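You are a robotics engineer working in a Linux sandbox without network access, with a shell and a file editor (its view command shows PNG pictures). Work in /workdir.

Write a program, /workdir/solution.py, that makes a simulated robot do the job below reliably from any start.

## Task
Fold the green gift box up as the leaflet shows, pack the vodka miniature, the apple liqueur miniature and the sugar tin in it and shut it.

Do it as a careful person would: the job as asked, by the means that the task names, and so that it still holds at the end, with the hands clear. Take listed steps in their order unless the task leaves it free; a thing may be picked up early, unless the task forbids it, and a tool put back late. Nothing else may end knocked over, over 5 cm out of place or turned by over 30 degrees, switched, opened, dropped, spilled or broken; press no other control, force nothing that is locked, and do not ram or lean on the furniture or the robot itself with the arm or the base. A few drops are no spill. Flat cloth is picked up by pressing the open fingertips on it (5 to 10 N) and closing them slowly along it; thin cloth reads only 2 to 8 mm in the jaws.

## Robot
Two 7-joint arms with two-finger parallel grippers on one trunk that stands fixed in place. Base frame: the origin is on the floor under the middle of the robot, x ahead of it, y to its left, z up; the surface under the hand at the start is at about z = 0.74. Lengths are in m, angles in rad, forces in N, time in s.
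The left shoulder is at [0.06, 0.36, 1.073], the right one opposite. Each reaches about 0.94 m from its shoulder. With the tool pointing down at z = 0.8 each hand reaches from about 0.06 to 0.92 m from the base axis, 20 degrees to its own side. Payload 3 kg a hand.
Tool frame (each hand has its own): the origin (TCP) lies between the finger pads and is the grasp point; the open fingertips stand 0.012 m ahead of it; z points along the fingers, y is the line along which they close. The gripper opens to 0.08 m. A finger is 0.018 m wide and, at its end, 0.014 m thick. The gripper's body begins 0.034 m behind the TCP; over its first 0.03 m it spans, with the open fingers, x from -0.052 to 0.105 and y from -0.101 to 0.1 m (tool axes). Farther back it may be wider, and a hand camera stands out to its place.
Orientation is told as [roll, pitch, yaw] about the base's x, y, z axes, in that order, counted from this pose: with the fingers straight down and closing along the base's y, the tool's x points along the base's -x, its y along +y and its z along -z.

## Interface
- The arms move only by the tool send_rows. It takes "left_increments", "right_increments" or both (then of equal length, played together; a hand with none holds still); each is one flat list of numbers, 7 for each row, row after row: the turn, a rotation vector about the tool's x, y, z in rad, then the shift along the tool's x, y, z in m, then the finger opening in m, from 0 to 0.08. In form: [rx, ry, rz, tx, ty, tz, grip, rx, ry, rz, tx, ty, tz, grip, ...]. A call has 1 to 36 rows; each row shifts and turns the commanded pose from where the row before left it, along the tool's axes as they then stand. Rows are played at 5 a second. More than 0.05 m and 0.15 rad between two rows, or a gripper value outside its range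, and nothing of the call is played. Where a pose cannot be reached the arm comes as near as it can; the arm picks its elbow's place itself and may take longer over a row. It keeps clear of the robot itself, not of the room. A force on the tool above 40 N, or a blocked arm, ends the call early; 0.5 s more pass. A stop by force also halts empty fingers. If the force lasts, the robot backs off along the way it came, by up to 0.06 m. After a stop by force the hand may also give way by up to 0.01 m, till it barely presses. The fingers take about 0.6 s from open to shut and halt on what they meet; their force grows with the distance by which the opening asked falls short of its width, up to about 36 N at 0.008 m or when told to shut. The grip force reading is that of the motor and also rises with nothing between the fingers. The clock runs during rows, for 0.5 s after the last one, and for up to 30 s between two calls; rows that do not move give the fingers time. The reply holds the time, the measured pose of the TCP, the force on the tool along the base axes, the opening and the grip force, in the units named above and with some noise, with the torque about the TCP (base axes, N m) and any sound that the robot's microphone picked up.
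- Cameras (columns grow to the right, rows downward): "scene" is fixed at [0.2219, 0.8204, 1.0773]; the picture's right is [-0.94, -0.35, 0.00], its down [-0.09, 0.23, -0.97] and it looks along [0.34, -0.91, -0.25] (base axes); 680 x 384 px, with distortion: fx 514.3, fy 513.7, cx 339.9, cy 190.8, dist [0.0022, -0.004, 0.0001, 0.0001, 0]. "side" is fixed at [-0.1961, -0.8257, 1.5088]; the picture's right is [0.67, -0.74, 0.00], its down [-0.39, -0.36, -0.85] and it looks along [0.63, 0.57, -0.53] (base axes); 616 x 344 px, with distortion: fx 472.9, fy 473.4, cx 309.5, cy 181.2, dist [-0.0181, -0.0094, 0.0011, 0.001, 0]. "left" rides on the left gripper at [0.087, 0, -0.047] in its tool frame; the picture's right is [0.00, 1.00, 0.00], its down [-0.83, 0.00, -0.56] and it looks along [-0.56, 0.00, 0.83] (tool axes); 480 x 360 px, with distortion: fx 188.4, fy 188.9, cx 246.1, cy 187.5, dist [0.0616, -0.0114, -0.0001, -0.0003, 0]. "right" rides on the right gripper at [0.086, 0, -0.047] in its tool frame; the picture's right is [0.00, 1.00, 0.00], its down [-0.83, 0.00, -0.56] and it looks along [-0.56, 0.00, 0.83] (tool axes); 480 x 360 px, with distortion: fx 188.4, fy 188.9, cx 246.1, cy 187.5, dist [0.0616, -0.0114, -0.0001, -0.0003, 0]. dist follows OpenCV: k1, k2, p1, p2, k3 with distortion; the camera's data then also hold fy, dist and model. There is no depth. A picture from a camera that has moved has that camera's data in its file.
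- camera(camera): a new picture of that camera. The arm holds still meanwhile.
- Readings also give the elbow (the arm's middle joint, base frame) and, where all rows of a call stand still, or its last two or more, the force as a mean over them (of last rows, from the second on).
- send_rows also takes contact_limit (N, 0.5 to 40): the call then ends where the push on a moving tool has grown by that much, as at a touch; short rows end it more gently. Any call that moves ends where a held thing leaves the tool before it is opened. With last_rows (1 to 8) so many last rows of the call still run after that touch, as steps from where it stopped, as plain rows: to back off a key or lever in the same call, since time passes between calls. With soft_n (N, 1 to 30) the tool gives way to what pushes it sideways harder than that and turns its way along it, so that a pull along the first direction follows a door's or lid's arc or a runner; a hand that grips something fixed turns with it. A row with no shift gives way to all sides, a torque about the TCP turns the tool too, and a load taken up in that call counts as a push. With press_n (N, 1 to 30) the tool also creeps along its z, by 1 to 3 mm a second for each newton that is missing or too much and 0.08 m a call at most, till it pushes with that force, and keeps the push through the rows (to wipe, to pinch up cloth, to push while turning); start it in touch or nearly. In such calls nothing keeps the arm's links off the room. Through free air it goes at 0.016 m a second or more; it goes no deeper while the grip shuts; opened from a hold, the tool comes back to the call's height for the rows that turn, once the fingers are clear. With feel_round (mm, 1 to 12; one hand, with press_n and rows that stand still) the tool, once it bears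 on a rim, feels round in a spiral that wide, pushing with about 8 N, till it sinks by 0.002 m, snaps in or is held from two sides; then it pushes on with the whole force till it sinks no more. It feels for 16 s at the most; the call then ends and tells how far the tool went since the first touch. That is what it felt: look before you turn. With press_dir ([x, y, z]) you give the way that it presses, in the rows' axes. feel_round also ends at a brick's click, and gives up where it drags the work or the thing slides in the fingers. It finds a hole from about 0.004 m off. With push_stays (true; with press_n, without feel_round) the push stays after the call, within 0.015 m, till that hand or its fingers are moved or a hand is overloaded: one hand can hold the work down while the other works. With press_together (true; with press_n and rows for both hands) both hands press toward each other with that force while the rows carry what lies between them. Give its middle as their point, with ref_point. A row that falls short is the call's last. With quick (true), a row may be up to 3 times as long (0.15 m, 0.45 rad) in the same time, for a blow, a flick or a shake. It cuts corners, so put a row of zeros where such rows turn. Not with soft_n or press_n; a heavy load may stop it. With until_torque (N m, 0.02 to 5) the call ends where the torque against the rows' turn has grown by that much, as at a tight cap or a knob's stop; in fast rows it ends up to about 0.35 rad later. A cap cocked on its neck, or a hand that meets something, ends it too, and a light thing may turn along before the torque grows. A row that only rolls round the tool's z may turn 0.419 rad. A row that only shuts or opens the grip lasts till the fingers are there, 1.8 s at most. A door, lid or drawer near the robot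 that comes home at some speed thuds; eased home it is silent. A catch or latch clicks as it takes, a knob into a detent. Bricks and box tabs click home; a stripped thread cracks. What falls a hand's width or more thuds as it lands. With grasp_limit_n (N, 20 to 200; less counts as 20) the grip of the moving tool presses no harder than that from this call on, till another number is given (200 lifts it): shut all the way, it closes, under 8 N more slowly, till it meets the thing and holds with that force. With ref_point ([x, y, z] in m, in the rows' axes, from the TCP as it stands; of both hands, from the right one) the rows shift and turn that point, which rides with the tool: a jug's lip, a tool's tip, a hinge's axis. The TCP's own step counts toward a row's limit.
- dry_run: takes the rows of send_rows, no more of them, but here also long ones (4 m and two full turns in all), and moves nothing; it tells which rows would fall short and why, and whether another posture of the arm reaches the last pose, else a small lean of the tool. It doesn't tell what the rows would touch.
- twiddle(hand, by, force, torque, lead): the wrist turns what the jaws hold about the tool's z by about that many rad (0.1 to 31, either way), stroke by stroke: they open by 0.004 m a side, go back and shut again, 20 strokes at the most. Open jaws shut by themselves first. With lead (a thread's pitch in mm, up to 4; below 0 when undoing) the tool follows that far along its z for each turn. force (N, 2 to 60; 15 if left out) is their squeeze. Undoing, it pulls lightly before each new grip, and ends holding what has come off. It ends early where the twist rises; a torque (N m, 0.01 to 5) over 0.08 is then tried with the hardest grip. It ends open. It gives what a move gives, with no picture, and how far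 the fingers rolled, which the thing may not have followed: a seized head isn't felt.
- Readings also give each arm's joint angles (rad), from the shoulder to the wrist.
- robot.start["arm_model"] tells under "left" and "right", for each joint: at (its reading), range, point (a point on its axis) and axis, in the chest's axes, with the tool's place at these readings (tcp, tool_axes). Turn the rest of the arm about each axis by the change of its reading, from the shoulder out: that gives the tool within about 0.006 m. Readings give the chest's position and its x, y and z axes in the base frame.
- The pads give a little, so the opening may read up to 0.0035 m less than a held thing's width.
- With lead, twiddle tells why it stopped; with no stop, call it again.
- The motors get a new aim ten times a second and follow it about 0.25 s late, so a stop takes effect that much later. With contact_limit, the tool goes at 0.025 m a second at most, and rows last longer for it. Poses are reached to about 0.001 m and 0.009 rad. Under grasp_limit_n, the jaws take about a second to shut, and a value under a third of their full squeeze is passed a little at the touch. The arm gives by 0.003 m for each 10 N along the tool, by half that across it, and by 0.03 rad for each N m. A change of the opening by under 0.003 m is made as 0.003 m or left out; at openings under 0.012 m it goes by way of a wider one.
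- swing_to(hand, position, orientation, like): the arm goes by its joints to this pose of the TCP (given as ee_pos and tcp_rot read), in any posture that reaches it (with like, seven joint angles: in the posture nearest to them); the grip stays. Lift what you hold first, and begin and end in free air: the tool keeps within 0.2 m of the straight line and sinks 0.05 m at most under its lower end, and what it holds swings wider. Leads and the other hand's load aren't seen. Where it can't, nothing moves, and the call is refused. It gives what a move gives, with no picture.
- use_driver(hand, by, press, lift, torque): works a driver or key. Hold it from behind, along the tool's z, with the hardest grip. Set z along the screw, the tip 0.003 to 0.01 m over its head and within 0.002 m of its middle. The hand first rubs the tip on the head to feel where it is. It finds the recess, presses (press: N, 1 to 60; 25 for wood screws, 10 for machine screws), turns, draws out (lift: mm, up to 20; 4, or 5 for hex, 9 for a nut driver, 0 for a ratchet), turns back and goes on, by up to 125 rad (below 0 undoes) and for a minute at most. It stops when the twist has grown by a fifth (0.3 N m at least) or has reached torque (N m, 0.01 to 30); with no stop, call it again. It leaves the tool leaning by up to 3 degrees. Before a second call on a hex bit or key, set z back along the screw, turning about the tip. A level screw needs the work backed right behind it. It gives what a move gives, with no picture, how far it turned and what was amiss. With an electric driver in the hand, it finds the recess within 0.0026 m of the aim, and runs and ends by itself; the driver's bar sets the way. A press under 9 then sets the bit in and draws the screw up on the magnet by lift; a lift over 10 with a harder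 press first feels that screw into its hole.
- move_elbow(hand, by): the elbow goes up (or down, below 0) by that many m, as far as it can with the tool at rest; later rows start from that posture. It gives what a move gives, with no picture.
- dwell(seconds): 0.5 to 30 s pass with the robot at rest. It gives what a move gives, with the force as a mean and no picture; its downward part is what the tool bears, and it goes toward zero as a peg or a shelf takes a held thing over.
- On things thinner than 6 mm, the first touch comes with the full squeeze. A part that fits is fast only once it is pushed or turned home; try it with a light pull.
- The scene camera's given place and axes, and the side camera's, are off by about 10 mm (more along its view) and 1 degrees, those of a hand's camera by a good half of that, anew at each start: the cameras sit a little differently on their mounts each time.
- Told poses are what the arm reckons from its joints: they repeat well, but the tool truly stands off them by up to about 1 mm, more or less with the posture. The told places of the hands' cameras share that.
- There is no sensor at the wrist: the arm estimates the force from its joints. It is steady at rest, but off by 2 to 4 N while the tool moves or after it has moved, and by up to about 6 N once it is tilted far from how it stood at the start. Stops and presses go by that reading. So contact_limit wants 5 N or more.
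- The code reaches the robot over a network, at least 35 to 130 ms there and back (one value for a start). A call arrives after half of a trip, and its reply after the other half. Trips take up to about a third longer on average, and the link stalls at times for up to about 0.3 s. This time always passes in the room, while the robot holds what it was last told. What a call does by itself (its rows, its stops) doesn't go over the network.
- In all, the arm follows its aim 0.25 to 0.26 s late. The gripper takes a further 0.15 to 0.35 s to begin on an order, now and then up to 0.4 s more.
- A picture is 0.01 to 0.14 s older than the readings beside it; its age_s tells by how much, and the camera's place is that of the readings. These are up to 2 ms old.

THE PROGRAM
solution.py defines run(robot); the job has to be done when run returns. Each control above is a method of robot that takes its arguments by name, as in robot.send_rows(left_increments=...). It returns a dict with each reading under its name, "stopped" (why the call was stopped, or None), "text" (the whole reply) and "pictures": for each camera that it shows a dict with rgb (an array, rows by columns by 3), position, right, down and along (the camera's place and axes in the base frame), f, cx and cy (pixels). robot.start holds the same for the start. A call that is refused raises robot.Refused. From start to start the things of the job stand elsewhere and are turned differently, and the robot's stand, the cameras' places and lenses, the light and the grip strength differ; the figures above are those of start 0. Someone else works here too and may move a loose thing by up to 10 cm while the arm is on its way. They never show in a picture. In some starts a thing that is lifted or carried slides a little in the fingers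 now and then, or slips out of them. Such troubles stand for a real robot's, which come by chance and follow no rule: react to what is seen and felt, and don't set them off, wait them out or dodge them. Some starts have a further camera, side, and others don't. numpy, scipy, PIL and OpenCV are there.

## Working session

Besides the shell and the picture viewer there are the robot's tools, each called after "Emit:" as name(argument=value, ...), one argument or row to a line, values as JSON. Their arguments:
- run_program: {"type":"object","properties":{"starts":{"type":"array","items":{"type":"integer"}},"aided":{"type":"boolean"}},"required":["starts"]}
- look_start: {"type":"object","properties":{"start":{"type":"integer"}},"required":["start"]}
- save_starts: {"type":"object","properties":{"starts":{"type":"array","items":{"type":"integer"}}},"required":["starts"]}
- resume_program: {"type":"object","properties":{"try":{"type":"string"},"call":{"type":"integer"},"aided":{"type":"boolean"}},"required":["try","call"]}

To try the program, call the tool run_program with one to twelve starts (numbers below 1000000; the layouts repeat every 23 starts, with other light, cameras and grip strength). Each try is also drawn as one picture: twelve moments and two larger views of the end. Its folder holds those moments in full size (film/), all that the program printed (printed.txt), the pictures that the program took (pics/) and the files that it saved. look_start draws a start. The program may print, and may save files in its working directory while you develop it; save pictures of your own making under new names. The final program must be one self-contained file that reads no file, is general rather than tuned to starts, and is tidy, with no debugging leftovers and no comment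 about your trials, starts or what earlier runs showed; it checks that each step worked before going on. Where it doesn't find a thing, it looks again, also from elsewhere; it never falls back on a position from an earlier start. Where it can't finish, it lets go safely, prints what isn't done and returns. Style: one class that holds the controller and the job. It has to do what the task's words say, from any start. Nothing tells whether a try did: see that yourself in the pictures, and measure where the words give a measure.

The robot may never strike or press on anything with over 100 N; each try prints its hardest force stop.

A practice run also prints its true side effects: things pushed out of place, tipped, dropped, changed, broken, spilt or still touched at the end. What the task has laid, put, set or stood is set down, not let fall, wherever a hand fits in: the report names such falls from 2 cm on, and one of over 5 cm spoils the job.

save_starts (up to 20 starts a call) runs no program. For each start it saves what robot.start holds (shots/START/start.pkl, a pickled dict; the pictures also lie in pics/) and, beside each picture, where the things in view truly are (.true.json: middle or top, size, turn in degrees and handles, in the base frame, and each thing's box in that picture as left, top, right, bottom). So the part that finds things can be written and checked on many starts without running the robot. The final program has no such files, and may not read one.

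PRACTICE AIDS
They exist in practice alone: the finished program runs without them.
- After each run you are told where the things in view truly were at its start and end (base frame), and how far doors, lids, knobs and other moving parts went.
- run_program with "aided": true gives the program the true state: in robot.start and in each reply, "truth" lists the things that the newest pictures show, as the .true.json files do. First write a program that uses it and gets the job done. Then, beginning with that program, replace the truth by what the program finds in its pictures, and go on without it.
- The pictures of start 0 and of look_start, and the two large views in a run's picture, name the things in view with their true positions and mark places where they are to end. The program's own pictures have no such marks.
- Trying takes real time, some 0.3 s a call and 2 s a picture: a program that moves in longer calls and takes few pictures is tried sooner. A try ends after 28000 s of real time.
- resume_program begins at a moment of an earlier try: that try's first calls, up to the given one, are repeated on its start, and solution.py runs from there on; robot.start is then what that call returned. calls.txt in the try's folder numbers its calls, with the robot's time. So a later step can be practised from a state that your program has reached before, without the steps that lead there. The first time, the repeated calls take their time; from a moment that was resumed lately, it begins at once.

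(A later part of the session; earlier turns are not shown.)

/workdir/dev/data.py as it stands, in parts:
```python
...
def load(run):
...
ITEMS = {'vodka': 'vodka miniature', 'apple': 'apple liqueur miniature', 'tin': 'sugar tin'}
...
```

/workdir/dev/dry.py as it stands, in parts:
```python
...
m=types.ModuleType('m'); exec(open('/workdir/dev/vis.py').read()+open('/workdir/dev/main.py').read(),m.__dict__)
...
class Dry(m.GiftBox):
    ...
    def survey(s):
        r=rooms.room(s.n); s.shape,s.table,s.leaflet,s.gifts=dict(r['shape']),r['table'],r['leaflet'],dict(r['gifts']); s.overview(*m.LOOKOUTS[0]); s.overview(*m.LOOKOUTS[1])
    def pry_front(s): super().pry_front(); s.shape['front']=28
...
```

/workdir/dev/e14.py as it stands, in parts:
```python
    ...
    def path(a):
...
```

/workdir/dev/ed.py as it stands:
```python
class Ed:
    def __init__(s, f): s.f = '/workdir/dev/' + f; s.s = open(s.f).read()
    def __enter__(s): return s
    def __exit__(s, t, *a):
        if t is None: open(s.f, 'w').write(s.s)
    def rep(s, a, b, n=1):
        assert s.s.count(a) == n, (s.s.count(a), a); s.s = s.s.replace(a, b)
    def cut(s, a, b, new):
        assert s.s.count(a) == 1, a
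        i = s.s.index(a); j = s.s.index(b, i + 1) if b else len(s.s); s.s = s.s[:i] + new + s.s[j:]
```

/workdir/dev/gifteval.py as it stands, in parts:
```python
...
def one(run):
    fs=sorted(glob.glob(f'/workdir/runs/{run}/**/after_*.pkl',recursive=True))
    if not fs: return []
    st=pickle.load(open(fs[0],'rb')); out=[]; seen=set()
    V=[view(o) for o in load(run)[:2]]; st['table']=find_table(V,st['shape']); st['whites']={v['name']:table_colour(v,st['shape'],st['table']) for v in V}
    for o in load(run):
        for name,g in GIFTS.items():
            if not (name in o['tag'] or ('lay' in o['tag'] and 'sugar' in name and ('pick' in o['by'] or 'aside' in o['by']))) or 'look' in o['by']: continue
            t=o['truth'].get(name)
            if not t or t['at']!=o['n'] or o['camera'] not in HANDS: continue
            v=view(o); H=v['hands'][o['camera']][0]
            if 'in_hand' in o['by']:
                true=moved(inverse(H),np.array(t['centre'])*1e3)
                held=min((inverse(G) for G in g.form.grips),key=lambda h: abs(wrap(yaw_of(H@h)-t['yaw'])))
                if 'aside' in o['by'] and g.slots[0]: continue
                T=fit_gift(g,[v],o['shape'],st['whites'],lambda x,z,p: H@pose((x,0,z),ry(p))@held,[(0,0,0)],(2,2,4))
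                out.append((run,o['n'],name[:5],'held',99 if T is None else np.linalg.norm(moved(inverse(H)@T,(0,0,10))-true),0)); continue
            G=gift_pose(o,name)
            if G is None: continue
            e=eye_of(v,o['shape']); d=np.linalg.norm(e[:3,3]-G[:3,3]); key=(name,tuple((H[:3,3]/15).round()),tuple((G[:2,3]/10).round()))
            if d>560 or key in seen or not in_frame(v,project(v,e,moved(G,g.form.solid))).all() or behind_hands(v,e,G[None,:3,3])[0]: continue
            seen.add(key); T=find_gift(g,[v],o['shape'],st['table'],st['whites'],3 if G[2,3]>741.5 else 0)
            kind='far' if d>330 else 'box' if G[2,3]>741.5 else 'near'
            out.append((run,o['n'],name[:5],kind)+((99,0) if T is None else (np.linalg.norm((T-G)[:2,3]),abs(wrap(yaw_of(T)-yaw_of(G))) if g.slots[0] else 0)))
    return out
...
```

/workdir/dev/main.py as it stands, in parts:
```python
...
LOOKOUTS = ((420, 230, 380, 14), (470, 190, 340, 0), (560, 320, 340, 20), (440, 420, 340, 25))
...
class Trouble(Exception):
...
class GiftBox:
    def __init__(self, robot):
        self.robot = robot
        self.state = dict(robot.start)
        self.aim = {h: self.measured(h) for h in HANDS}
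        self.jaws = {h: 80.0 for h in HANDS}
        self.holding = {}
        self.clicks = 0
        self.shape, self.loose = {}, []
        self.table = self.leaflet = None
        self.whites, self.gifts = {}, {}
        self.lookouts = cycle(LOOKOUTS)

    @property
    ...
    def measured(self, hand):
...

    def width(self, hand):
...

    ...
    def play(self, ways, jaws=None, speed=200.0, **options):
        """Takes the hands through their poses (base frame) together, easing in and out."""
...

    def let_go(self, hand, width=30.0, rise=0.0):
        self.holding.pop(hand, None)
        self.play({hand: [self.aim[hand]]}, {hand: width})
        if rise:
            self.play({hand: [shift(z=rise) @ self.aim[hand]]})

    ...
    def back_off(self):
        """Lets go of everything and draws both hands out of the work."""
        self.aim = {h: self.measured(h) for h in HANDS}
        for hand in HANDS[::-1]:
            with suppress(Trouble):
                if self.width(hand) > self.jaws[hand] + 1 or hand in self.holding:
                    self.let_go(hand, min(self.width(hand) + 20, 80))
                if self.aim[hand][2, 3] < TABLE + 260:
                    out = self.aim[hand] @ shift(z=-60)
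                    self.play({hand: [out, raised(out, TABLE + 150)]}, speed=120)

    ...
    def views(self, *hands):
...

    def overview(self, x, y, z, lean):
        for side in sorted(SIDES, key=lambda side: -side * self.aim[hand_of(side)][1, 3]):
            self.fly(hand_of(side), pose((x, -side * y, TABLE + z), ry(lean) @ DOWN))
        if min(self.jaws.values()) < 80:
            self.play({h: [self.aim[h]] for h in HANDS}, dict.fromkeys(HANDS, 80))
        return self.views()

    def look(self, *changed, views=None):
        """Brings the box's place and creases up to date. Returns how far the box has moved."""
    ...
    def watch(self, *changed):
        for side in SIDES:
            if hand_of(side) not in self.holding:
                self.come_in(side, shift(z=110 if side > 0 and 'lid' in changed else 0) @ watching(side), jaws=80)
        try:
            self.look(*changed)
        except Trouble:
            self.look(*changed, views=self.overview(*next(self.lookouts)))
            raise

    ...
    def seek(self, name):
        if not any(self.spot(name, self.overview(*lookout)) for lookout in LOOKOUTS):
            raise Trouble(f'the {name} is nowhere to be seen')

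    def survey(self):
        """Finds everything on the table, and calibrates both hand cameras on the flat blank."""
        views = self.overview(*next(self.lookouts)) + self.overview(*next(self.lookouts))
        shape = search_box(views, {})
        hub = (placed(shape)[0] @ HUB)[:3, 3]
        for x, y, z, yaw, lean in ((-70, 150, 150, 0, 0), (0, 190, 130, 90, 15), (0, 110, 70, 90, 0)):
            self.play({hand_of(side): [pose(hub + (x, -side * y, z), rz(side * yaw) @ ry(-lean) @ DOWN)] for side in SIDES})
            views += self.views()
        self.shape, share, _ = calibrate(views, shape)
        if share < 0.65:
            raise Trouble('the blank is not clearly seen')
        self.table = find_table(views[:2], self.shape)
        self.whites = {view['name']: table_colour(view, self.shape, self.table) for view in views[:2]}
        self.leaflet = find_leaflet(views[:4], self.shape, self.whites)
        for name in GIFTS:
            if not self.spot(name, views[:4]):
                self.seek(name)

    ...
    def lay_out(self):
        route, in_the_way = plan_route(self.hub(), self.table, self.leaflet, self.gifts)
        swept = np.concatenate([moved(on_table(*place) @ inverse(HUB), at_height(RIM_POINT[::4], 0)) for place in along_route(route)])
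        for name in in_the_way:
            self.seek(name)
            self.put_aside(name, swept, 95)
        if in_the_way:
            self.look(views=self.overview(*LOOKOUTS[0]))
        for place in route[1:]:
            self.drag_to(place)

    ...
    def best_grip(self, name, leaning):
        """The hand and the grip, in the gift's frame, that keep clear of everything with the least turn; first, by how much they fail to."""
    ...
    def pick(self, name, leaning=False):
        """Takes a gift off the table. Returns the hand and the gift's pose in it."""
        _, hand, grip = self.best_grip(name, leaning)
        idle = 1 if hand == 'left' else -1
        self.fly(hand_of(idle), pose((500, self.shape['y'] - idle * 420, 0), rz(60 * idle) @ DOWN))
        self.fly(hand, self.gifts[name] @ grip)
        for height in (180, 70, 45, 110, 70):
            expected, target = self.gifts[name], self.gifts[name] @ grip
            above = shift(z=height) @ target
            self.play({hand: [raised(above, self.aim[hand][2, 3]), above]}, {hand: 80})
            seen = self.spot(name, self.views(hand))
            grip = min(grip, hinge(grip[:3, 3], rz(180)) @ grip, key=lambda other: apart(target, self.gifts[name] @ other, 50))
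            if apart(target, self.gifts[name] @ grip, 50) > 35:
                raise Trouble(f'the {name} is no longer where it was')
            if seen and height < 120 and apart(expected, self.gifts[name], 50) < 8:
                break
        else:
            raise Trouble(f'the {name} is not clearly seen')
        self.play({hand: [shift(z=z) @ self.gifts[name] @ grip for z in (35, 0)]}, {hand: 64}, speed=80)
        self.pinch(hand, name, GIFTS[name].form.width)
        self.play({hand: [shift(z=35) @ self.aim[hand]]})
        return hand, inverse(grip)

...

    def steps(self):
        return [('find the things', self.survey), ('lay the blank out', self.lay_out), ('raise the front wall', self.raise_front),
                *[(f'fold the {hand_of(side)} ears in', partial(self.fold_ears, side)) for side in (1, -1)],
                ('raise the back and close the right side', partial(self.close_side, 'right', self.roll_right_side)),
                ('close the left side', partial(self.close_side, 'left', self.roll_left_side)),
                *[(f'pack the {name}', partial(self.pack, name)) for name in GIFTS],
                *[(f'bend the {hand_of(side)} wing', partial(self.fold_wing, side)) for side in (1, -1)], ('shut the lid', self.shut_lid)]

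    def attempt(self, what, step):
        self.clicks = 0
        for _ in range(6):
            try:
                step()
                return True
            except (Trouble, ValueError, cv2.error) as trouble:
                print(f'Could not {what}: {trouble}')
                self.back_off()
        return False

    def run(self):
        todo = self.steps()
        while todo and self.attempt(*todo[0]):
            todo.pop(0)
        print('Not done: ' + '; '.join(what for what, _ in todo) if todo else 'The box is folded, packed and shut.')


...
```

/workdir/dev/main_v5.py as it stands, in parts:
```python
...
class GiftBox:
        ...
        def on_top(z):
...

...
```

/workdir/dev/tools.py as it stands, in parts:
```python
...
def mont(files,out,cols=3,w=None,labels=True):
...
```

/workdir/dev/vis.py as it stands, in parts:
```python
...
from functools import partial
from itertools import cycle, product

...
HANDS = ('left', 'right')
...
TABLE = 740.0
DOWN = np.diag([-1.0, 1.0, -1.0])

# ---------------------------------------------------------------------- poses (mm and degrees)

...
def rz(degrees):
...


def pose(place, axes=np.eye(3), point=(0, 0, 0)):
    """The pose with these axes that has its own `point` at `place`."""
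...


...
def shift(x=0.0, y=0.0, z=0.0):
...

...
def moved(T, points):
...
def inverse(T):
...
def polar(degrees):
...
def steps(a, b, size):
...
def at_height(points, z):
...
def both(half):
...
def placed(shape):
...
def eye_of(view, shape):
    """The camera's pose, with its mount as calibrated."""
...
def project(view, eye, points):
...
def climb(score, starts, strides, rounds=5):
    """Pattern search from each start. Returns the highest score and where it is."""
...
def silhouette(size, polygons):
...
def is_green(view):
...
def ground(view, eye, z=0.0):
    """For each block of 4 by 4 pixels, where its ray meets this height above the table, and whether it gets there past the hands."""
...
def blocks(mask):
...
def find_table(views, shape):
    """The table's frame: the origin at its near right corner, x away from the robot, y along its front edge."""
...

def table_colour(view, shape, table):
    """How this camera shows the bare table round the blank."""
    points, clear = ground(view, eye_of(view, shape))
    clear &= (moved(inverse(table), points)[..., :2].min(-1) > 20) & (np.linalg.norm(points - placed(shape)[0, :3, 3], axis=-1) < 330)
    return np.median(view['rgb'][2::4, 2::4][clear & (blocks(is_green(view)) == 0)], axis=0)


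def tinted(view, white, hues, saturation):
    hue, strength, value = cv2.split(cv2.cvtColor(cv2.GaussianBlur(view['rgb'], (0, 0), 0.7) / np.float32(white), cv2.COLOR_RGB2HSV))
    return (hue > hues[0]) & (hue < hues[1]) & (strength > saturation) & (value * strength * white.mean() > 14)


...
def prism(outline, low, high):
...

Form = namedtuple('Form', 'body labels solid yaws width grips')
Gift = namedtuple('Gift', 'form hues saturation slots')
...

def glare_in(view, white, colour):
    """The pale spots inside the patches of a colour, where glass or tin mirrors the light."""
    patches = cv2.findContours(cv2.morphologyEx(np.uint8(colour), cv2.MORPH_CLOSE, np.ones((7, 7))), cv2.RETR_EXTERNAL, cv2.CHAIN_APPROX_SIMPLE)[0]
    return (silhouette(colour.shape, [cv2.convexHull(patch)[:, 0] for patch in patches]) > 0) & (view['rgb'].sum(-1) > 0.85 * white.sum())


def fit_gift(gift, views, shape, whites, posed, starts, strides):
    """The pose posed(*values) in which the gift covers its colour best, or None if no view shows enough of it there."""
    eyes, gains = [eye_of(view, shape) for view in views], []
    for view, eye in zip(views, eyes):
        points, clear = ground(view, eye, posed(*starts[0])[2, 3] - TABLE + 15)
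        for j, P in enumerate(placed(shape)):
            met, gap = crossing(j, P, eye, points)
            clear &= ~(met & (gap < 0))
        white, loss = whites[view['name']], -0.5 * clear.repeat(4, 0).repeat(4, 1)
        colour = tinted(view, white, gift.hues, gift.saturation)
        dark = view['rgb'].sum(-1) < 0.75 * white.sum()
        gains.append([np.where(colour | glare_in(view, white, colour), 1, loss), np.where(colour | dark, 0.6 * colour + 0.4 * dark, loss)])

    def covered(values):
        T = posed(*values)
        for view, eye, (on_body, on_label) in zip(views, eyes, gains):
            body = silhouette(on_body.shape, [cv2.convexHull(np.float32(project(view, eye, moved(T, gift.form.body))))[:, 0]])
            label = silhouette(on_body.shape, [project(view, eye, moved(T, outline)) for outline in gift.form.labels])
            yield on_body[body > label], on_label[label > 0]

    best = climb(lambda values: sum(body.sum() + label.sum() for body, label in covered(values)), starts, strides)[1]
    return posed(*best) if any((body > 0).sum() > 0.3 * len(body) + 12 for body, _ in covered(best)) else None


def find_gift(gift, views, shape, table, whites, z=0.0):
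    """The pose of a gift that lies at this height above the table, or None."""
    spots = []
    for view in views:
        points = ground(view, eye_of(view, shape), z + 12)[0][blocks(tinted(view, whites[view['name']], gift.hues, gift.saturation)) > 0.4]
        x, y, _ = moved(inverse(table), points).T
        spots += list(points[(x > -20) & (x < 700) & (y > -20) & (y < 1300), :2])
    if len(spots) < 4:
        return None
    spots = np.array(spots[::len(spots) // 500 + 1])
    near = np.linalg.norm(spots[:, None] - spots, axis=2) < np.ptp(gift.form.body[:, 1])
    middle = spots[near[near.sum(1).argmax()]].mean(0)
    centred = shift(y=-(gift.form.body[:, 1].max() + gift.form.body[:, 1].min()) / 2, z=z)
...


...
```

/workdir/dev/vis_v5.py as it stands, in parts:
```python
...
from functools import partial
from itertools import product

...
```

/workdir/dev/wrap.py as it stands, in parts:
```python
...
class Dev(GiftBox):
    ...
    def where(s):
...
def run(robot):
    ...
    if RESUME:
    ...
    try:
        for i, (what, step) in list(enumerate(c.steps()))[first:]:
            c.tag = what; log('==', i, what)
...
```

View /workdir/v/m.png

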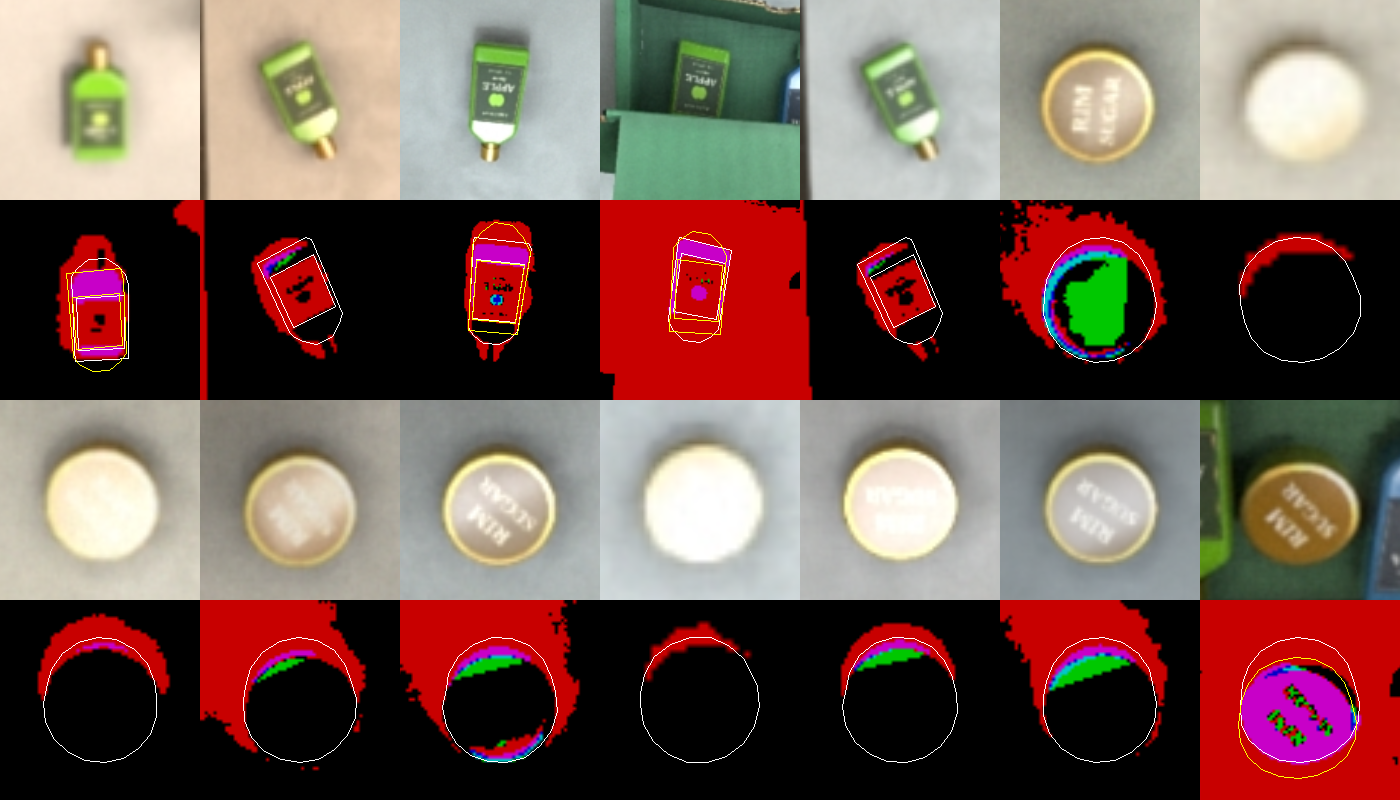

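```bash
cd /workdir/dev && python3 - <<'E'
from ed import Ed
with Ed('vis.py') as e:
    e.cut("Form = namedtuple(","def glare_in", '''Form = namedtuple('Form', 'body labels caps solid yaws width grips')
Gift = namedtuple('Gift', 'form hues saturation slots')
FLASK = prism(both([(21, -48), (21, 17), (16, 24), (7, 31)]), 1.5, 18.5)
DRUM = prism(23.5 * polar(np.arange(0, 360, 20)).T, 0, 19)
BOTTLE = Form(body=FLASK, labels=[at_height(both([(18, -37), (18, 8.5)]), 20)], caps=[prism(both([(7, 34), (7, 48)]), 4, 16)],
              solid=prism(both([(7, -48), (21, -48), (21, -26), (21, -4), (21, 17), (8, 48)]), 0, 20),
              yaws=range(0, 360, 45), width=41.6, grips=[pose((0, -6, 18), rz(yaw) @ DOWN) for yaw in (90, -90)])
TIN = Form(body=DRUM, labels=[], caps=[], solid=DRUM, yaws=[0], width=45.2, grips=[pose((0, 0, 23), rz(yaw) @ DOWN) for yaw in range(0, 360, 15)])
GOLD = (25, 55), 0.38
GIFTS = {'vodka miniature': Gift(BOTTLE, (190, 235), 0.3, (-1, 1, 0)),
         'apple liqueur miniature': Gift(BOTTLE, (70, 112), 0.45, (1, -1, 0)),
         'sugar tin': Gift(TIN, *GOLD, (0, -1, 1))}


''')
    e.cut("        gains.append([np.where(colour | glare_in","def find_gift", '''        gains.append([np.where(colour | glare_in(view, white, colour), 1, loss), np.where(colour | dark, 0.6 * colour + 0.4 * dark, loss),
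                      -CAP * loss * tinted(view, white, *GOLD)])

    def covered(values):
        T = posed(*values)
        for view, eye, (on_body, on_label, on_cap) in zip(views, eyes, gains):
            body, label, cap = (silhouette(on_body.shape, [cv2.convexHull(np.float32(project(view, eye, moved(T, part))))[:, 0] for part in parts])
                                for parts in ([gift.form.body], gift.form.labels, gift.form.caps))
            yield on_body[body > label], on_label[label > 0], on_cap[cap > body]

    best = climb(lambda values: sum(part.sum() for parts in covered(values) for part in parts), starts, strides)[1]
    return posed(*best) if any((body > 0).sum() > 0.3 * len(body) + 12 for body, *_ in covered(best)) else None


''')
E
cp vis.py /tmp/vis_cap.py; cd ..; for c in 6 12; do sed "s/-CAP \*/-$c */" /tmp/vis_cap.py > dev/vis.py; python3 dev/gifteval.py '069*' '070*' '074*' '075*' | sed "s/('[0-9]*', [0-9]*, 'sugar'[^)]*), //g"; done
```

```text
far: vodka 29 bad 0 mean [1.8 2. ] max [4. 5.] | apple 25 bad 2 mean [3.1 2.9] max [7.4 8. ] | sugar 14 bad 3 mean [3.9 0. ] max [6.1 0. ] | 
near: vodka 71 bad 0 mean [1.4 0.9] max [2.6 3. ] | apple 60 bad 1 mean [1.5 0.9] max [4.3 5. ] | sugar 59 bad 9 mean [1.7 0. ] max [3.4 0. ] | 
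box: vodka 26 bad 0 mean [1.5 0.8] max [3.4 2. ] | apple 26 bad 1 mean [1.7 0.4] max [2.9 2. ] | sugar 24 bad 0 mean [5.1 0. ] max [7.9 0. ] | 
held: vodka 26 bad 0 mean [2.2 0. ] max [4.3 0. ] | apple 25 bad 0 mean [2.7 0. ] max [10.4  0. ] | sugar 27 bad 0 mean [1.5 0. ] max [3.1 0. ] | 
[('0695', 295, 'apple', 'held', 5, 0), ('07011', 328, 'apple', 'far', 99, 0), ('07021', 295, 'apple', 'held', 5, 0), ('074104', 277, 'apple', 'near', 28, 180), ('074106', 272, 'apple', 'held', 10, 0), ('075119', 295, 'apple', 'box', 25, 175), ('075126', 253, 'apple', 'far', 99, 0), ('075126', 285, 'sugar', 'near', 99, 0)] 49
far: vodka 29 bad 0 mean [1.8 2. ] max [4. 5.] | apple 25 bad 2 mean [3.1 2.7] max [7.6 9. ] | sugar 14 bad 3 mean [3.9 0. ] max [6.1 0. ] | 
near: vodka 71 bad 0 mean [1.4 0.9] max [2.6 3. ] | apple 60 bad 1 mean [1.7 1.1] max [5.1 5. ] | sugar 59 bad 9 mean [1.7 0. ] max [3.4 0. ] | 
box: vodka 26 bad 0 mean [1.4 0.7] max [3.4 2. ] | apple 26 bad 1 mean [2.  0.4] max [4.5 2. ] | sugar 24 bad 0 mean [5.1 0. ] max [7.9 0. ] | 
held: vodka 26 bad 0 mean [2.2 0. ] max [4.3 0. ] | apple 25 bad 0 mean [2.7 0. ] max [6.9 0. ] | sugar 27 bad 0 mean [1.5 0. ] max [3.1 0. ] | 
[('07011', 328, 'apple', 'far', 99, 0), ('07021', 295, 'apple', 'held', 5, 0), ('074104', 277, 'apple', 'near', 28, 180), ('074106', 272, 'apple', 'held', 7, 0), ('075119', 295, 'apple', 'box', 25, 175), ('075124', 252, 'apple', 'near', 5, 3), ('075126', 253, 'apple', 'far', 99, 0), ('075126', 285, 'sugar', 'near', 99, 0)] 47
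```

```bash
cd /workdir; for v in "0 0.35 0.3" "0 0.28 0.22" "3 0.35 0.3"; do set -- $v; sed "s/-CAP \*/-$1 */; s/(70, 112), 0.45/(70, 112), $2/; s/GOLD = (25, 55), 0.38/GOLD = (25, 55), $3/" /tmp/vis_cap.py > dev/vis.py; echo $v; python3 dev/gifteval.py '069*' '070*' '074*' '075*' | sed "s/('[0-9]*', [0-9]*, 'sugar', 'box', ., 0), //g; s/vodka [^|]*|//"; done
```

```text
0 0.35 0.3
far:  apple 25 bad 2 mean [3.2 2.2] max [8.3 5. ] | sugar 14 bad 4 mean [3. 0.] max [4.8 0. ] | 
near:  apple 60 bad 0 mean [1.4 0.9] max [2.9 3. ] | sugar 59 bad 5 mean [1.4 0. ] max [4. 0.] | 
box:  apple 26 bad 1 mean [1.5 0.5] max [3.7 2. ] | sugar 24 bad 0 mean [4.7 0. ] max [7.5 0. ] | 
held:  apple 25 bad 0 mean [2. 0.] max [4.7 0. ] | sugar 27 bad 0 mean [1.5 0. ] max [3.3 0. ] | 
[('0695', 305, 'sugar', 'far', 412, 0), ('0701', 286, 'apple', 'far', 25, 180), ('0706', 299, 'sugar', 'far', 99, 0), ('0706', 306, 'sugar', 'near', 99, 0), ('074104', 318, 'sugar', 'far', 99, 0), ('074104', 325, 'sugar', 'near', 99, 0), ('074105', 276, 'sugar', 'near', 99, 0), ('074106', 282, 'sugar', 'far', 99, 0), ('074106', 289, 'sugar', 'near', 99, 0), ('075110', 277, 'sugar', 'near', 99, 0), ('075119', 295, 'apple', 'box', 27, 177), ('075126', 253, 'apple', 'far', 99, 0)] 50
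0 0.28 0.22
far:  apple 25 bad 3 mean [2.2 1.8] max [5.1 7. ] | 
near:  apple 60 bad 0 mean [1.1 0.7] max [2.4 2. ] | sugar 59 bad 5 mean [1.1 0. ] max [2.7 0. ] | 
box:  apple 26 bad 1 mean [1.5 0.5] max [2.9 1. ] | sugar 24 bad 1 mean [4. 0.] max [9.1 0. ] | 
held:  apple 25 bad 0 mean [2. 0.] max [4.2 0. ] | sugar 27 bad 0 mean [1.4 0. ] max [2.6 0. ] | 
[('0693', 405, 'sugar', 'far', 572, 0), ('0695', 305, 'sugar', 'far', 448, 0), ('0701', 272, 'apple', 'far', 426, 25), ('0701', 286, 'apple', 'far', 440, 93), ('0701', 328, 'sugar', 'far', 470, 0), ('07011', 353, 'sugar', 'far', 697, 0), ('0706', 299, 'sugar', 'far', 448, 0), ('0706', 306, 'sugar', 'near', 244, 0), ('074102', 305, 'sugar', 'far', 689, 0), ('074104', 298, 'sugar', 'far', 542, 0), ('074104', 318, 'sugar', 'far', 397, 0), ('074104', 325, 'sugar', 'near', 204, 0), ('074104', 327, 'sugar', 'near', 146, 0), ('074105', 269, 'sugar', 'far', 654, 0), ('074105', 276, 'sugar', 'near', 99, 0), ('074106', 282, 'sugar', 'far', 453, 0), ('074106', 289, 'sugar', 'near', 231, 0), ('074107', 244, 'apple', 'far', 23, 177), ('075108', 291, 'sugar', 'far', 467, 0), ('075110', 270, 'sugar', 'far', 681, 0), ('075110', 292, 'sugar', 'box', 187, 0), ('075111', 317, 'sugar', 'far', 450, 0), ('075119', 295, 'apple', 'box', 26, 179), ('075126', 278, 'sugar', 'far', 341, 0)] 51
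3 0.35 0.3
far:  apple 25 bad 0 mean [2.8 2. ] max [8.3 5. ] | sugar 14 bad 4 mean [3. 0.] max [4.8 0. ] | 
near:  apple 60 bad 0 mean [1.4 0.6] max [2.9 2. ] | sugar 59 bad 5 mean [1.4 0. ] max [4. 0.] | 
box:  apple 26 bad 1 mean [1.7 0.4] max [3.7 1. ] | sugar 24 bad 0 mean [4.7 0. ] max [7.5 0. ] | 
held:  apple 25 bad 0 mean [2. 0.] max [4.2 0. ] | sugar 27 bad 0 mean [1.5 0. ] max [3.3 0. ] | 
[('0695', 305, 'sugar', 'far', 412, 0), ('0706', 299, 'sugar', 'far', 99, 0), ('0706', 306, 'sugar', 'near', 99, 0), ('074104', 318, 'sugar', 'far', 99, 0), ('074104', 325, 'sugar', 'near', 99, 0), ('074105', 276, 'sugar', 'near', 99, 0), ('074106', 282, 'sugar', 'far', 99, 0), ('074106', 289, 'sugar', 'near', 99, 0), ('075110', 277, 'sugar', 'near', 99, 0), ('075119', 295, 'apple', 'box', 27, 177), ('075124', 293, 'sugar', 'box', 7, 0)] 50
```

```bash
cd /workdir; sed "s/-CAP \*/-3 */; s/(70, 112), 0.45/(70, 112), 0.28/; s/GOLD = (25, 55), 0.38/GOLD = (25, 55), 0.22/" /tmp/vis_cap.py > dev/vis.py; cat > /tmp/f.py <<'E'
import sys, warnings; warnings.simplefilter('ignore'); sys.path.insert(0,'/workdir/dev')
from data import *
from tools import mont
ims=[]
for a in sys.argv[1:]:
    run,name,n=a.split(':'); run=run[:3]+'_start'+run[3:]; name=ITEMS[name]; g=GIFTS[name]; O=load(run)
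    st=pickle.load(open(f'/workdir/runs/{run}/after_0.pkl','rb')); V=[view(o) for o in O[:2]]; st['table']=find_table(V,st['shape']); st['whites']={v['name']:table_colour(v,st['shape'],st['table']) for v in V}
    o=[o for o in O if o['n']==int(n)][0]; v=view(o); T=find_gift(g,[v],o['shape'],st['table'],st['whites'])
    if T is None: continue
    print(a,(inverse(st['table'])@T)[:2,3].round()); im=np.uint8(v['rgb'][...,::-1]).copy()
    cv2.circle(im,tuple(np.int32(project(v,eye_of(v,o['shape']),T[:3,3]))),14,(0,0,255),2); ims.append(im)
mont(ims,'/workdir/v/m.png',4,380)
E
python3 /tmp/f.py 0693:tin:405 0695:tin:305 0701:apple:272 07011:tin:353 0706:tin:306 074104:tin:327 075110:tin:292 075126:tin:278
```

```text
0693:tin:405 [-12. 343.]
0695:tin:305 [-47. 866.]
0701:apple:272 [415. 497.]
07011:tin:353 [114. -29.]
0706:tin:306 [-26. 898.]
074104:tin:327 [-20. 727.]
075110:tin:292 [-17. 489.]
075126:tin:278 [-23. 706.]
```

View /workdir/v/m.png

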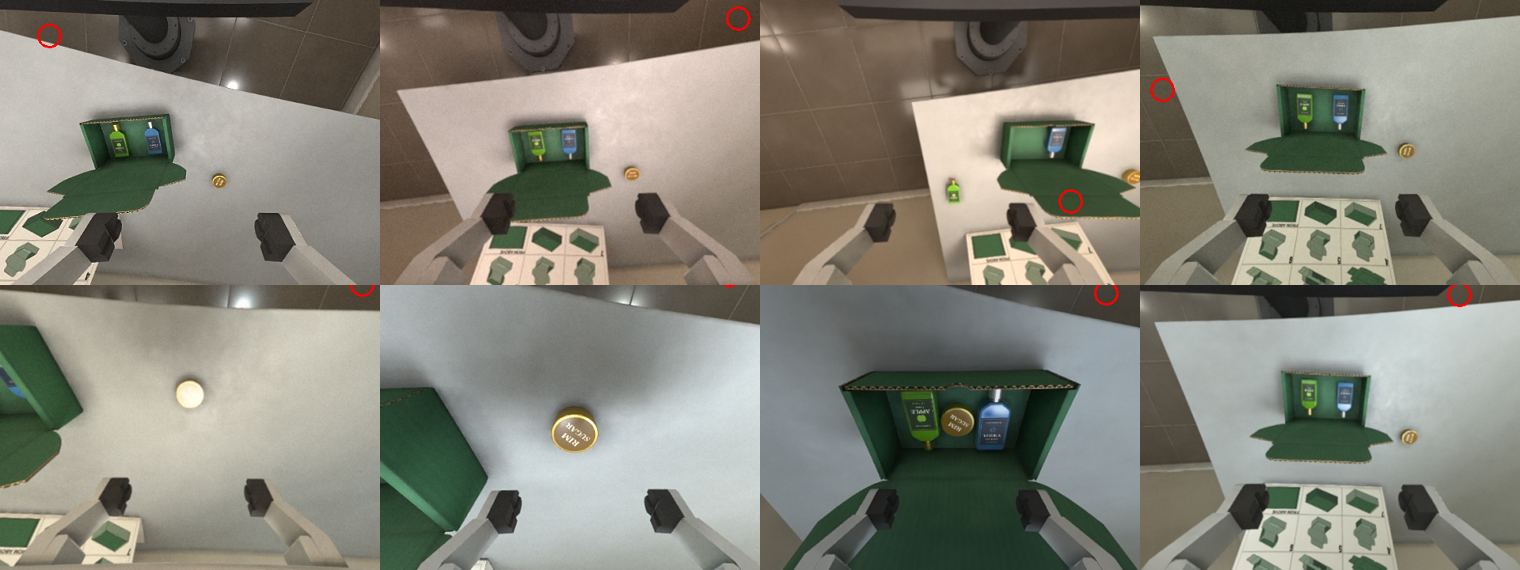

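```bash
cd /workdir/dev; sed "s/-CAP \*/-3 */" /tmp/vis_cap.py > vis.py; python3 - <<'E'
from ed import Ed
with Ed('vis.py') as e:
    e.cut("def table_colour(","def tinted(", '''def on_top(table, points):
    x, y, _ = np.moveaxis(moved(inverse(table), points), -1, 0)
    return (x > 12) & (x < 700) & (y > 12) & (y < 1300)


def table_colour(views, shape, table):
    """How one camera shows the bare table round the blank, where it is not overexposed."""
    colours = []
    for view in views:
        points, clear = ground(view, eye_of(view, shape))
        clear &= on_top(table, points) & (np.linalg.norm(points - placed(shape)[0, :3, 3], axis=-1) < 330)
        colours.append(view['rgb'][2::4, 2::4][clear & (blocks(is_green(view) | (view['rgb'].max(-1) > 252)) == 0)])
    return np.median(np.concatenate(colours), axis=0)


''')
    e.cut("""        points = ground(view, eye_of(view, shape), z + 12)[0][blocks(""","    if len(spots) < 4", '''        behind, points = (ground(view, eye_of(view, shape), height)[0] for height in (0, z + 12))
        spots += list(points[on_top(table, behind) & (blocks(tinted(view, whites[view['name']], gift.hues, gift.saturation)) > 0.4), :2])
''')
with Ed('main.py') as e:
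    e.rep("{view['name']: table_colour(view, self.shape, self.table) for view in views[:2]}","{h: table_colour([view for view in views if view['name'] == h], self.shape, self.table) for h in HANDS}")
for f in ('gifteval.py','gm.py'):
    with Ed(f) as e:
        e.s=e.s.replace("load(run)[:2]]","load(run)[:10]]").replace("O[:2]]","O[:10]]").replace("find_table(V,","find_table(V[:2],").replace("{v['name']:table_colour(v,st['shape'],st['table']) for v in V}","{h:table_colour([v for v in V if v['name']==h],st['shape'],st['table']) for h in HANDS}")
E
cp vis.py /tmp/vis_cap.py; cd ..; for v in "0.28 0.22" "0.37 0.32"; do set -- $v; sed "s/(70, 112), 0.45/(70, 112), $1/; s/GOLD = (25, 55), 0.38/GOLD = (25, 55), $2/" /tmp/vis_cap.py > dev/vis.py; echo $v; python3 dev/gifteval.py '069*' '070*' '074*' '075*' | sed "s/('[0-9]*', [0-9]*, 'sugar', 'box', ., 0), //g"; done
```

```text
0.28 0.22
far: vodka 29 bad 0 mean [1.7 1.9] max [4.7 4. ] | apple 25 bad 0 mean [1.9 1.4] max [4.3 4. ] | sugar 14 bad 3 mean [1.5 0. ] max [3.2 0. ] | 
near: vodka 71 bad 1 mean [1.3 0.8] max [3.2 3. ] | apple 60 bad 0 mean [1.  0.6] max [2.4 2. ] | sugar 59 bad 3 mean [1.2 0. ] max [5.1 0. ] | 
box: vodka 26 bad 0 mean [1.4 0.8] max [3.4 2. ] | apple 26 bad 1 mean [1.7 0.6] max [3.4 1. ] | sugar 24 bad 0 mean [4.5 0. ] max [7.4 0. ] | 
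held: vodka 26 bad 0 mean [2.2 0. ] max [4.3 0. ] | apple 25 bad 0 mean [2. 0.] max [4.2 0. ] | sugar 27 bad 0 mean [1.4 0. ] max [2.6 0. ] | 
[('0706', 299, 'sugar', 'far', 99, 0), ('0706', 306, 'sugar', 'near', 99, 0), ('074104', 318, 'sugar', 'far', 99, 0), ('074104', 325, 'sugar', 'near', 99, 0), ('074105', 276, 'sugar', 'near', 99, 0), ('074106', 282, 'sugar', 'far', 99, 0), ('074106', 289, 'sugar', 'near', 5, 0), ('075119', 295, 'apple', 'box', 26, 179), ('075126', 233, 'vodka', 'near', 99, 0)] 55
0.37 0.32
far: vodka 29 bad 0 mean [1.7 1.9] max [4.7 4. ] | apple 25 bad 1 mean [2.7 1.3] max [6.1 4. ] | sugar 14 bad 3 mean [2.5 0. ] max [4.5 0. ] | 
near: vodka 71 bad 0 mean [1.3 0.9] max [3.2 3. ] | apple 60 bad 0 mean [1.4 0.7] max [3.1 3. ] | sugar 59 bad 5 mean [1.5 0. ] max [3.4 0. ] | 
box: vodka 26 bad 0 mean [1.5 0.7] max [3.4 2. ] | apple 26 bad 1 mean [1.6 0.5] max [2.9 1. ] | sugar 24 bad 0 mean [4.4 0. ] max [7.8 0. ] | 
held: vodka 26 bad 0 mean [2.2 0. ] max [4.3 0. ] | apple 25 bad 0 mean [2.2 0. ] max [4.2 0. ] | sugar 27 bad 0 mean [1.5 0. ] max [3.3 0. ] | 
[('0706', 299, 'sugar', 'far', 99, 0), ('0706', 306, 'sugar', 'near', 99, 0), ('074104', 318, 'sugar', 'far', 99, 0), ('074104', 325, 'sugar', 'near', 99, 0), ('074105', 276, 'sugar', 'near', 99, 0), ('074106', 282, 'sugar', 'far', 99, 0), ('074106', 289, 'sugar', 'near', 99, 0), ('075110', 277, 'sugar', 'near', 99, 0), ('075119', 295, 'apple', 'box', 27, 179), ('075126', 253, 'apple', 'far', 99, 0)] 49
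```

```bash
cd /workdir; sed "s/(70, 112), 0.45/(70, 112), 0.33/; s/GOLD = (25, 55), 0.38/GOLD = (25, 55), 0.32/" /tmp/vis_cap.py > dev/vis.py; cat > dev/moves.py <<'E'
import sys,glob,pickle,numpy as np
for d in [d for a in sys.argv[1:] for d in sorted(glob.glob('/workdir/runs/'+a))]:
    try: f=open(d+'/views.pkl','rb')
    except OSError: continue
    last={}; out=[]
    while True:
        try: v=pickle.load(f)
        except EOFError: break
        for k in ('vodka miniature','apple liqueur miniature','sugar tin','green gift box','gift box leaflet'):
            t=v['truth'].get(k)
            if not t: continue
            c=np.array(t['centre'])*1e3; by=v.get('by','')
            if k in last and np.linalg.norm(c-last[k][0])>(14 if k=='green gift box' else 6):
                own=(k in v['tag'] or 'aside' in by+last[k][1]) and max(c[2],last[k][0][2])>760 or (k=='green gift box' and 'drag' in by)
                if not own: out.append(f"{k[:5]}@{last[k][2]}-{v['n']}({v['tag'][:14]}:{by[-18:]}) {(c-last[k][0]).round().astype(int)}")
            last[k]=c,by,t['at']
    if out: print(d.split('/')[-1],*out)
E
python3 dev/moves.py '069*' '070*' '074*' '075*'
```

```text
069_start10 vodka@119-126(fold the right:rs/start_side/look) [11 71  0]
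069_start22 apple@378-380(shut the lid:shut_lid/tuck_in) [-6 -2  0]
069_start3 vodka@342-353(pack the vodka:pack/seek/overview) [-8 95  0]
069_start5 apple@411-413(shut the lid:shut_lid/tuck_in) [-7 -2  0]
070_start1 apple@278-280(pack the apple:pack/pick) [-77  44   0]
070_start2 vodka@231-233(pack the vodka:pack/pick) [60 59  0]
074_start103 apple@82-89(fold the right:rs/start_side/look) [87 33  0]
074_start104 sugar@307-318(pack the sugar:pack/seek/overview) [-191  -27    0]
074_start106 vodka@89-96(fold the right:rs/start_side/look) [50 -3  0]
075_start119 vodka@265-271(pack the apple:pack) [ 6 -2  0] apple@295-300(pack the apple:pack/seek/overview) [-6 -4  0]
```

```bash
cd /workdir/dev; python3 - <<'E'
from ed import Ed
with Ed('main.py') as e:
    e.rep("        self.clicks = 0\n        self.shape","        self.clicks = self.setbacks = 0\n        self.shape")
    e.rep("        self.lookouts = cycle(LOOKOUTS)\n","")
    e.rep("""    def overview(self, x, y, z, lean):
""","""    def overview(self, number=0):
        \"\"\"Looks at the whole table with both hands, from another place after each setback.\"\"\"
        x, y, z, lean = LOOKOUTS[(number + self.setbacks) % len(LOOKOUTS)]
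""")
    e.rep("self.look(*changed, views=self.overview(*next(self.lookouts)))","self.look(*changed, views=self.overview())")
    e.rep("self.overview(*lookout)) for lookout in LOOKOUTS)","self.overview(number)) for number in range(len(LOOKOUTS)))")
    e.rep("self.overview(*next(self.lookouts)) + self.overview(*next(self.lookouts))","self.overview() + self.overview(1)")
    e.rep("self.overview(*LOOKOUTS[0])","self.overview()")
    e.rep("""        _, hand, grip = self.best_grip(name, leaning)
""","""        fault, hand, grip = self.best_grip(name, leaning)
        if fault > 20:
            raise Trouble(f'there is no room for a hand at the {name}')
""")
    e.rep('''        """Lets go of everything and draws both hands out of the work."""
        self.aim = {h: self.measured(h) for h in HANDS}
        for hand in HANDS[::-1]:
''','''        """Sets down what the hands carry, lets go of everything and draws them out of the work."""
        self.aim = {h: self.measured(h) for h in HANDS}
        for hand in HANDS[::-1]:
            if self.holding.get(hand) in GIFTS and self.width(hand) > 15:
                self.touch_down(hand, shift(z=TABLE + 15 - self.aim[hand][2, 3]) @ self.aim[hand])
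''')
    e.rep("""        with suppress(Trouble):
            self.play({hand: [down]}, speed=25, contact_limit=12.0)
""","""        self.touch_down(hand, down)
""")
    e.rep("""    def let_go(self, hand""","""    def touch_down(self, hand, T):
        \"\"\"Goes slowly to a pose, or as far as the first touch.\"\"\"
        with suppress(Trouble):
            self.play({hand: [T]}, speed=25, contact_limit=12.0)

    def let_go(self, hand""")
    e.rep("""        for _ in range(6):
            try:
                step()""","""        while self.setbacks < 6:
            try:
                step()""")
    e.rep("""    def attempt(self, what, step):
        self.clicks = 0
""","""    def attempt(self, what, step):
        self.clicks = self.setbacks = 0
""")
    e.rep("""                self.back_off()
        return False""","""                self.setbacks += 1
                self.back_off()
        return False""")
    e.rep("    def steps(self):","    def agenda(self):"); e.rep("self.steps()","self.agenda()")
with Ed('vis.py') as e:
    e.rep("from itertools import cycle, product","from itertools import product")
    e.s='''"""Folds the green gift box, packs the three gifts in it and shuts it.

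The blank is followed as a model of hinged panels that is fitted to the pictures of the two hand cameras.
Lengths are in mm and angles in degrees, except in the calls to the robot.
"""
'''+e.s
    e.rep("poses (mm and degrees)","poses")
with Ed('wrap.py') as e: e.rep("c.steps()","c.agenda()")
with Ed('dry.py') as e: e.rep("s.overview(*m.LOOKOUTS[0]); s.overview(*m.LOOKOUTS[1])","s.overview(); s.overview(1)")
E
cd ..; cat > /tmp/unused.py <<'E'
import ast,re
s=open('/workdir/solution.py').read(); t=ast.parse(s)
names=set()
for n in ast.walk(t):
    if isinstance(n,(ast.FunctionDef,ast.ClassDef)): names.add(n.name)
    if isinstance(n,ast.Name) and isinstance(n.ctx,ast.Store): names.add(n.id)
    if isinstance(n,ast.arg): names.add(n.arg)
    if isinstance(n,ast.alias): names.add(n.asname or n.name)
print([n for n in names if len(re.findall(r'\b'+n+r'\b',s))<2])
for f in ast.walk(t):
    if isinstance(f,ast.FunctionDef):
        st={n.id for n in ast.walk(f) if isinstance(n,ast.Name) and isinstance(n.ctx,ast.Store)}|{a.arg for a in f.args.args}; ld={n.id for n in ast.walk(f) if isinstance(n,ast.Name) and isinstance(n.ctx,ast.Load)}
        if st-ld-{'_','self'}: print(f.name,st-ld-{'_','self'})
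print(max(map(len,s.split('\n'))),sum(len(l)>140 for l in s.split('\n')),s.count('\n'))
E
cp /tmp/unused.py dev/unused.py; ./st.sh final; python3 dev/unused.py
# refresh the offline rooms with the tables as the program now finds them, then dry-run
python3 - <<'E'
import sys,warnings; warnings.simplefilter('ignore'); sys.path.insert(0,'/workdir/dev')
from data import *
for f in sorted(glob.glob('/workdir/runs/0[67]*/after_0.pkl')):
    run=f.split('/')[-2]; n=int(run.split('start')[1])%23
    st=pickle.load(open(f,'rb')); r=pickle.load(open(f'/workdir/dev/rooms/{n}.pkl','rb'))
    r['table']=find_table([view(o) for o in load(run)[:2]],st['shape']); r['leaflet']=st['leaflet']; pickle.dump(r,open(f'/workdir/dev/rooms/{n}.pkl','wb'))
E
python3 dev/dry.py 4 9 12 17 20 2>&1 | sed 's/dev[0-9]* . \[[^]]*\] *//g' | cut -c1-600
```

```text
['__init__']
163 16 1452
The box is folded, packed and shut.
4 calls 295 t 603 [454. 142. -93.]    
The box is folded, packed and shut.
9 calls 295 t 602 [438. 102. -93.]    pry_front[0, 11, 40] 
The box is folded, packed and shut.
12 calls 295 t 603 [462.  30. -90.]    pry_front[0, 11, 40] 
The box is folded, packed and shut.
17 calls 295 t 604 [422. 110. -90.]    pry_front[0, 11, 40] 
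The box is folded, packed and shut.
20 calls 337 t 691 [478.  38. -87.]    sugar tin leaning=True fault 0 tilt 0 pry_front[0, 11, 40] 
```

```bash
cd /workdir; ls; wc -l solution.py; python3 dev/unused.py; head -40 solution.py; ls runs | tail -5; df -h . | tail -1
```

```text
__pycache__
at.sh
dev
exp.sh
mk.sh
pics
runs
shots
solution.py
st.sh
start0
v
1452 solution.py
['__init__']
163 16 1452
"""Folds the green gift box, packs the three gifts in it and shuts it.

The blank is followed as a model of hinged panels that is fitted to the pictures of the two hand cameras.
Lengths are in mm and angles in degrees, except in the calls to the robot.
"""
import re
from collections import namedtuple
from contextlib import suppress
from functools import partial
from itertools import product

import numpy as np
import cv2
from scipy.spatial import cKDTree
from scipy.spatial.transform import Rotation

HANDS = ('left', 'right')
SIDES = (-1, 1)
TABLE = 740.0
DOWN = np.diag([-1.0, 1.0, -1.0])


# ---------------------------------------------------------------------- poses

def turn(axis, degrees):
    return cv2.Rodrigues(np.radians(degrees) * np.asarray(axis, float))[0]


def rx(degrees):
    return turn((1, 0, 0), degrees)


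def ry(degrees):
    return turn((0, 1, 0), degrees)


def rz(degrees):
    return turn((0, 0, 1), degrees)


075_start111
075_start119
075_start122
075_start124
075_start126
/dev/vda        252G  3.2G   78G   4% /
```

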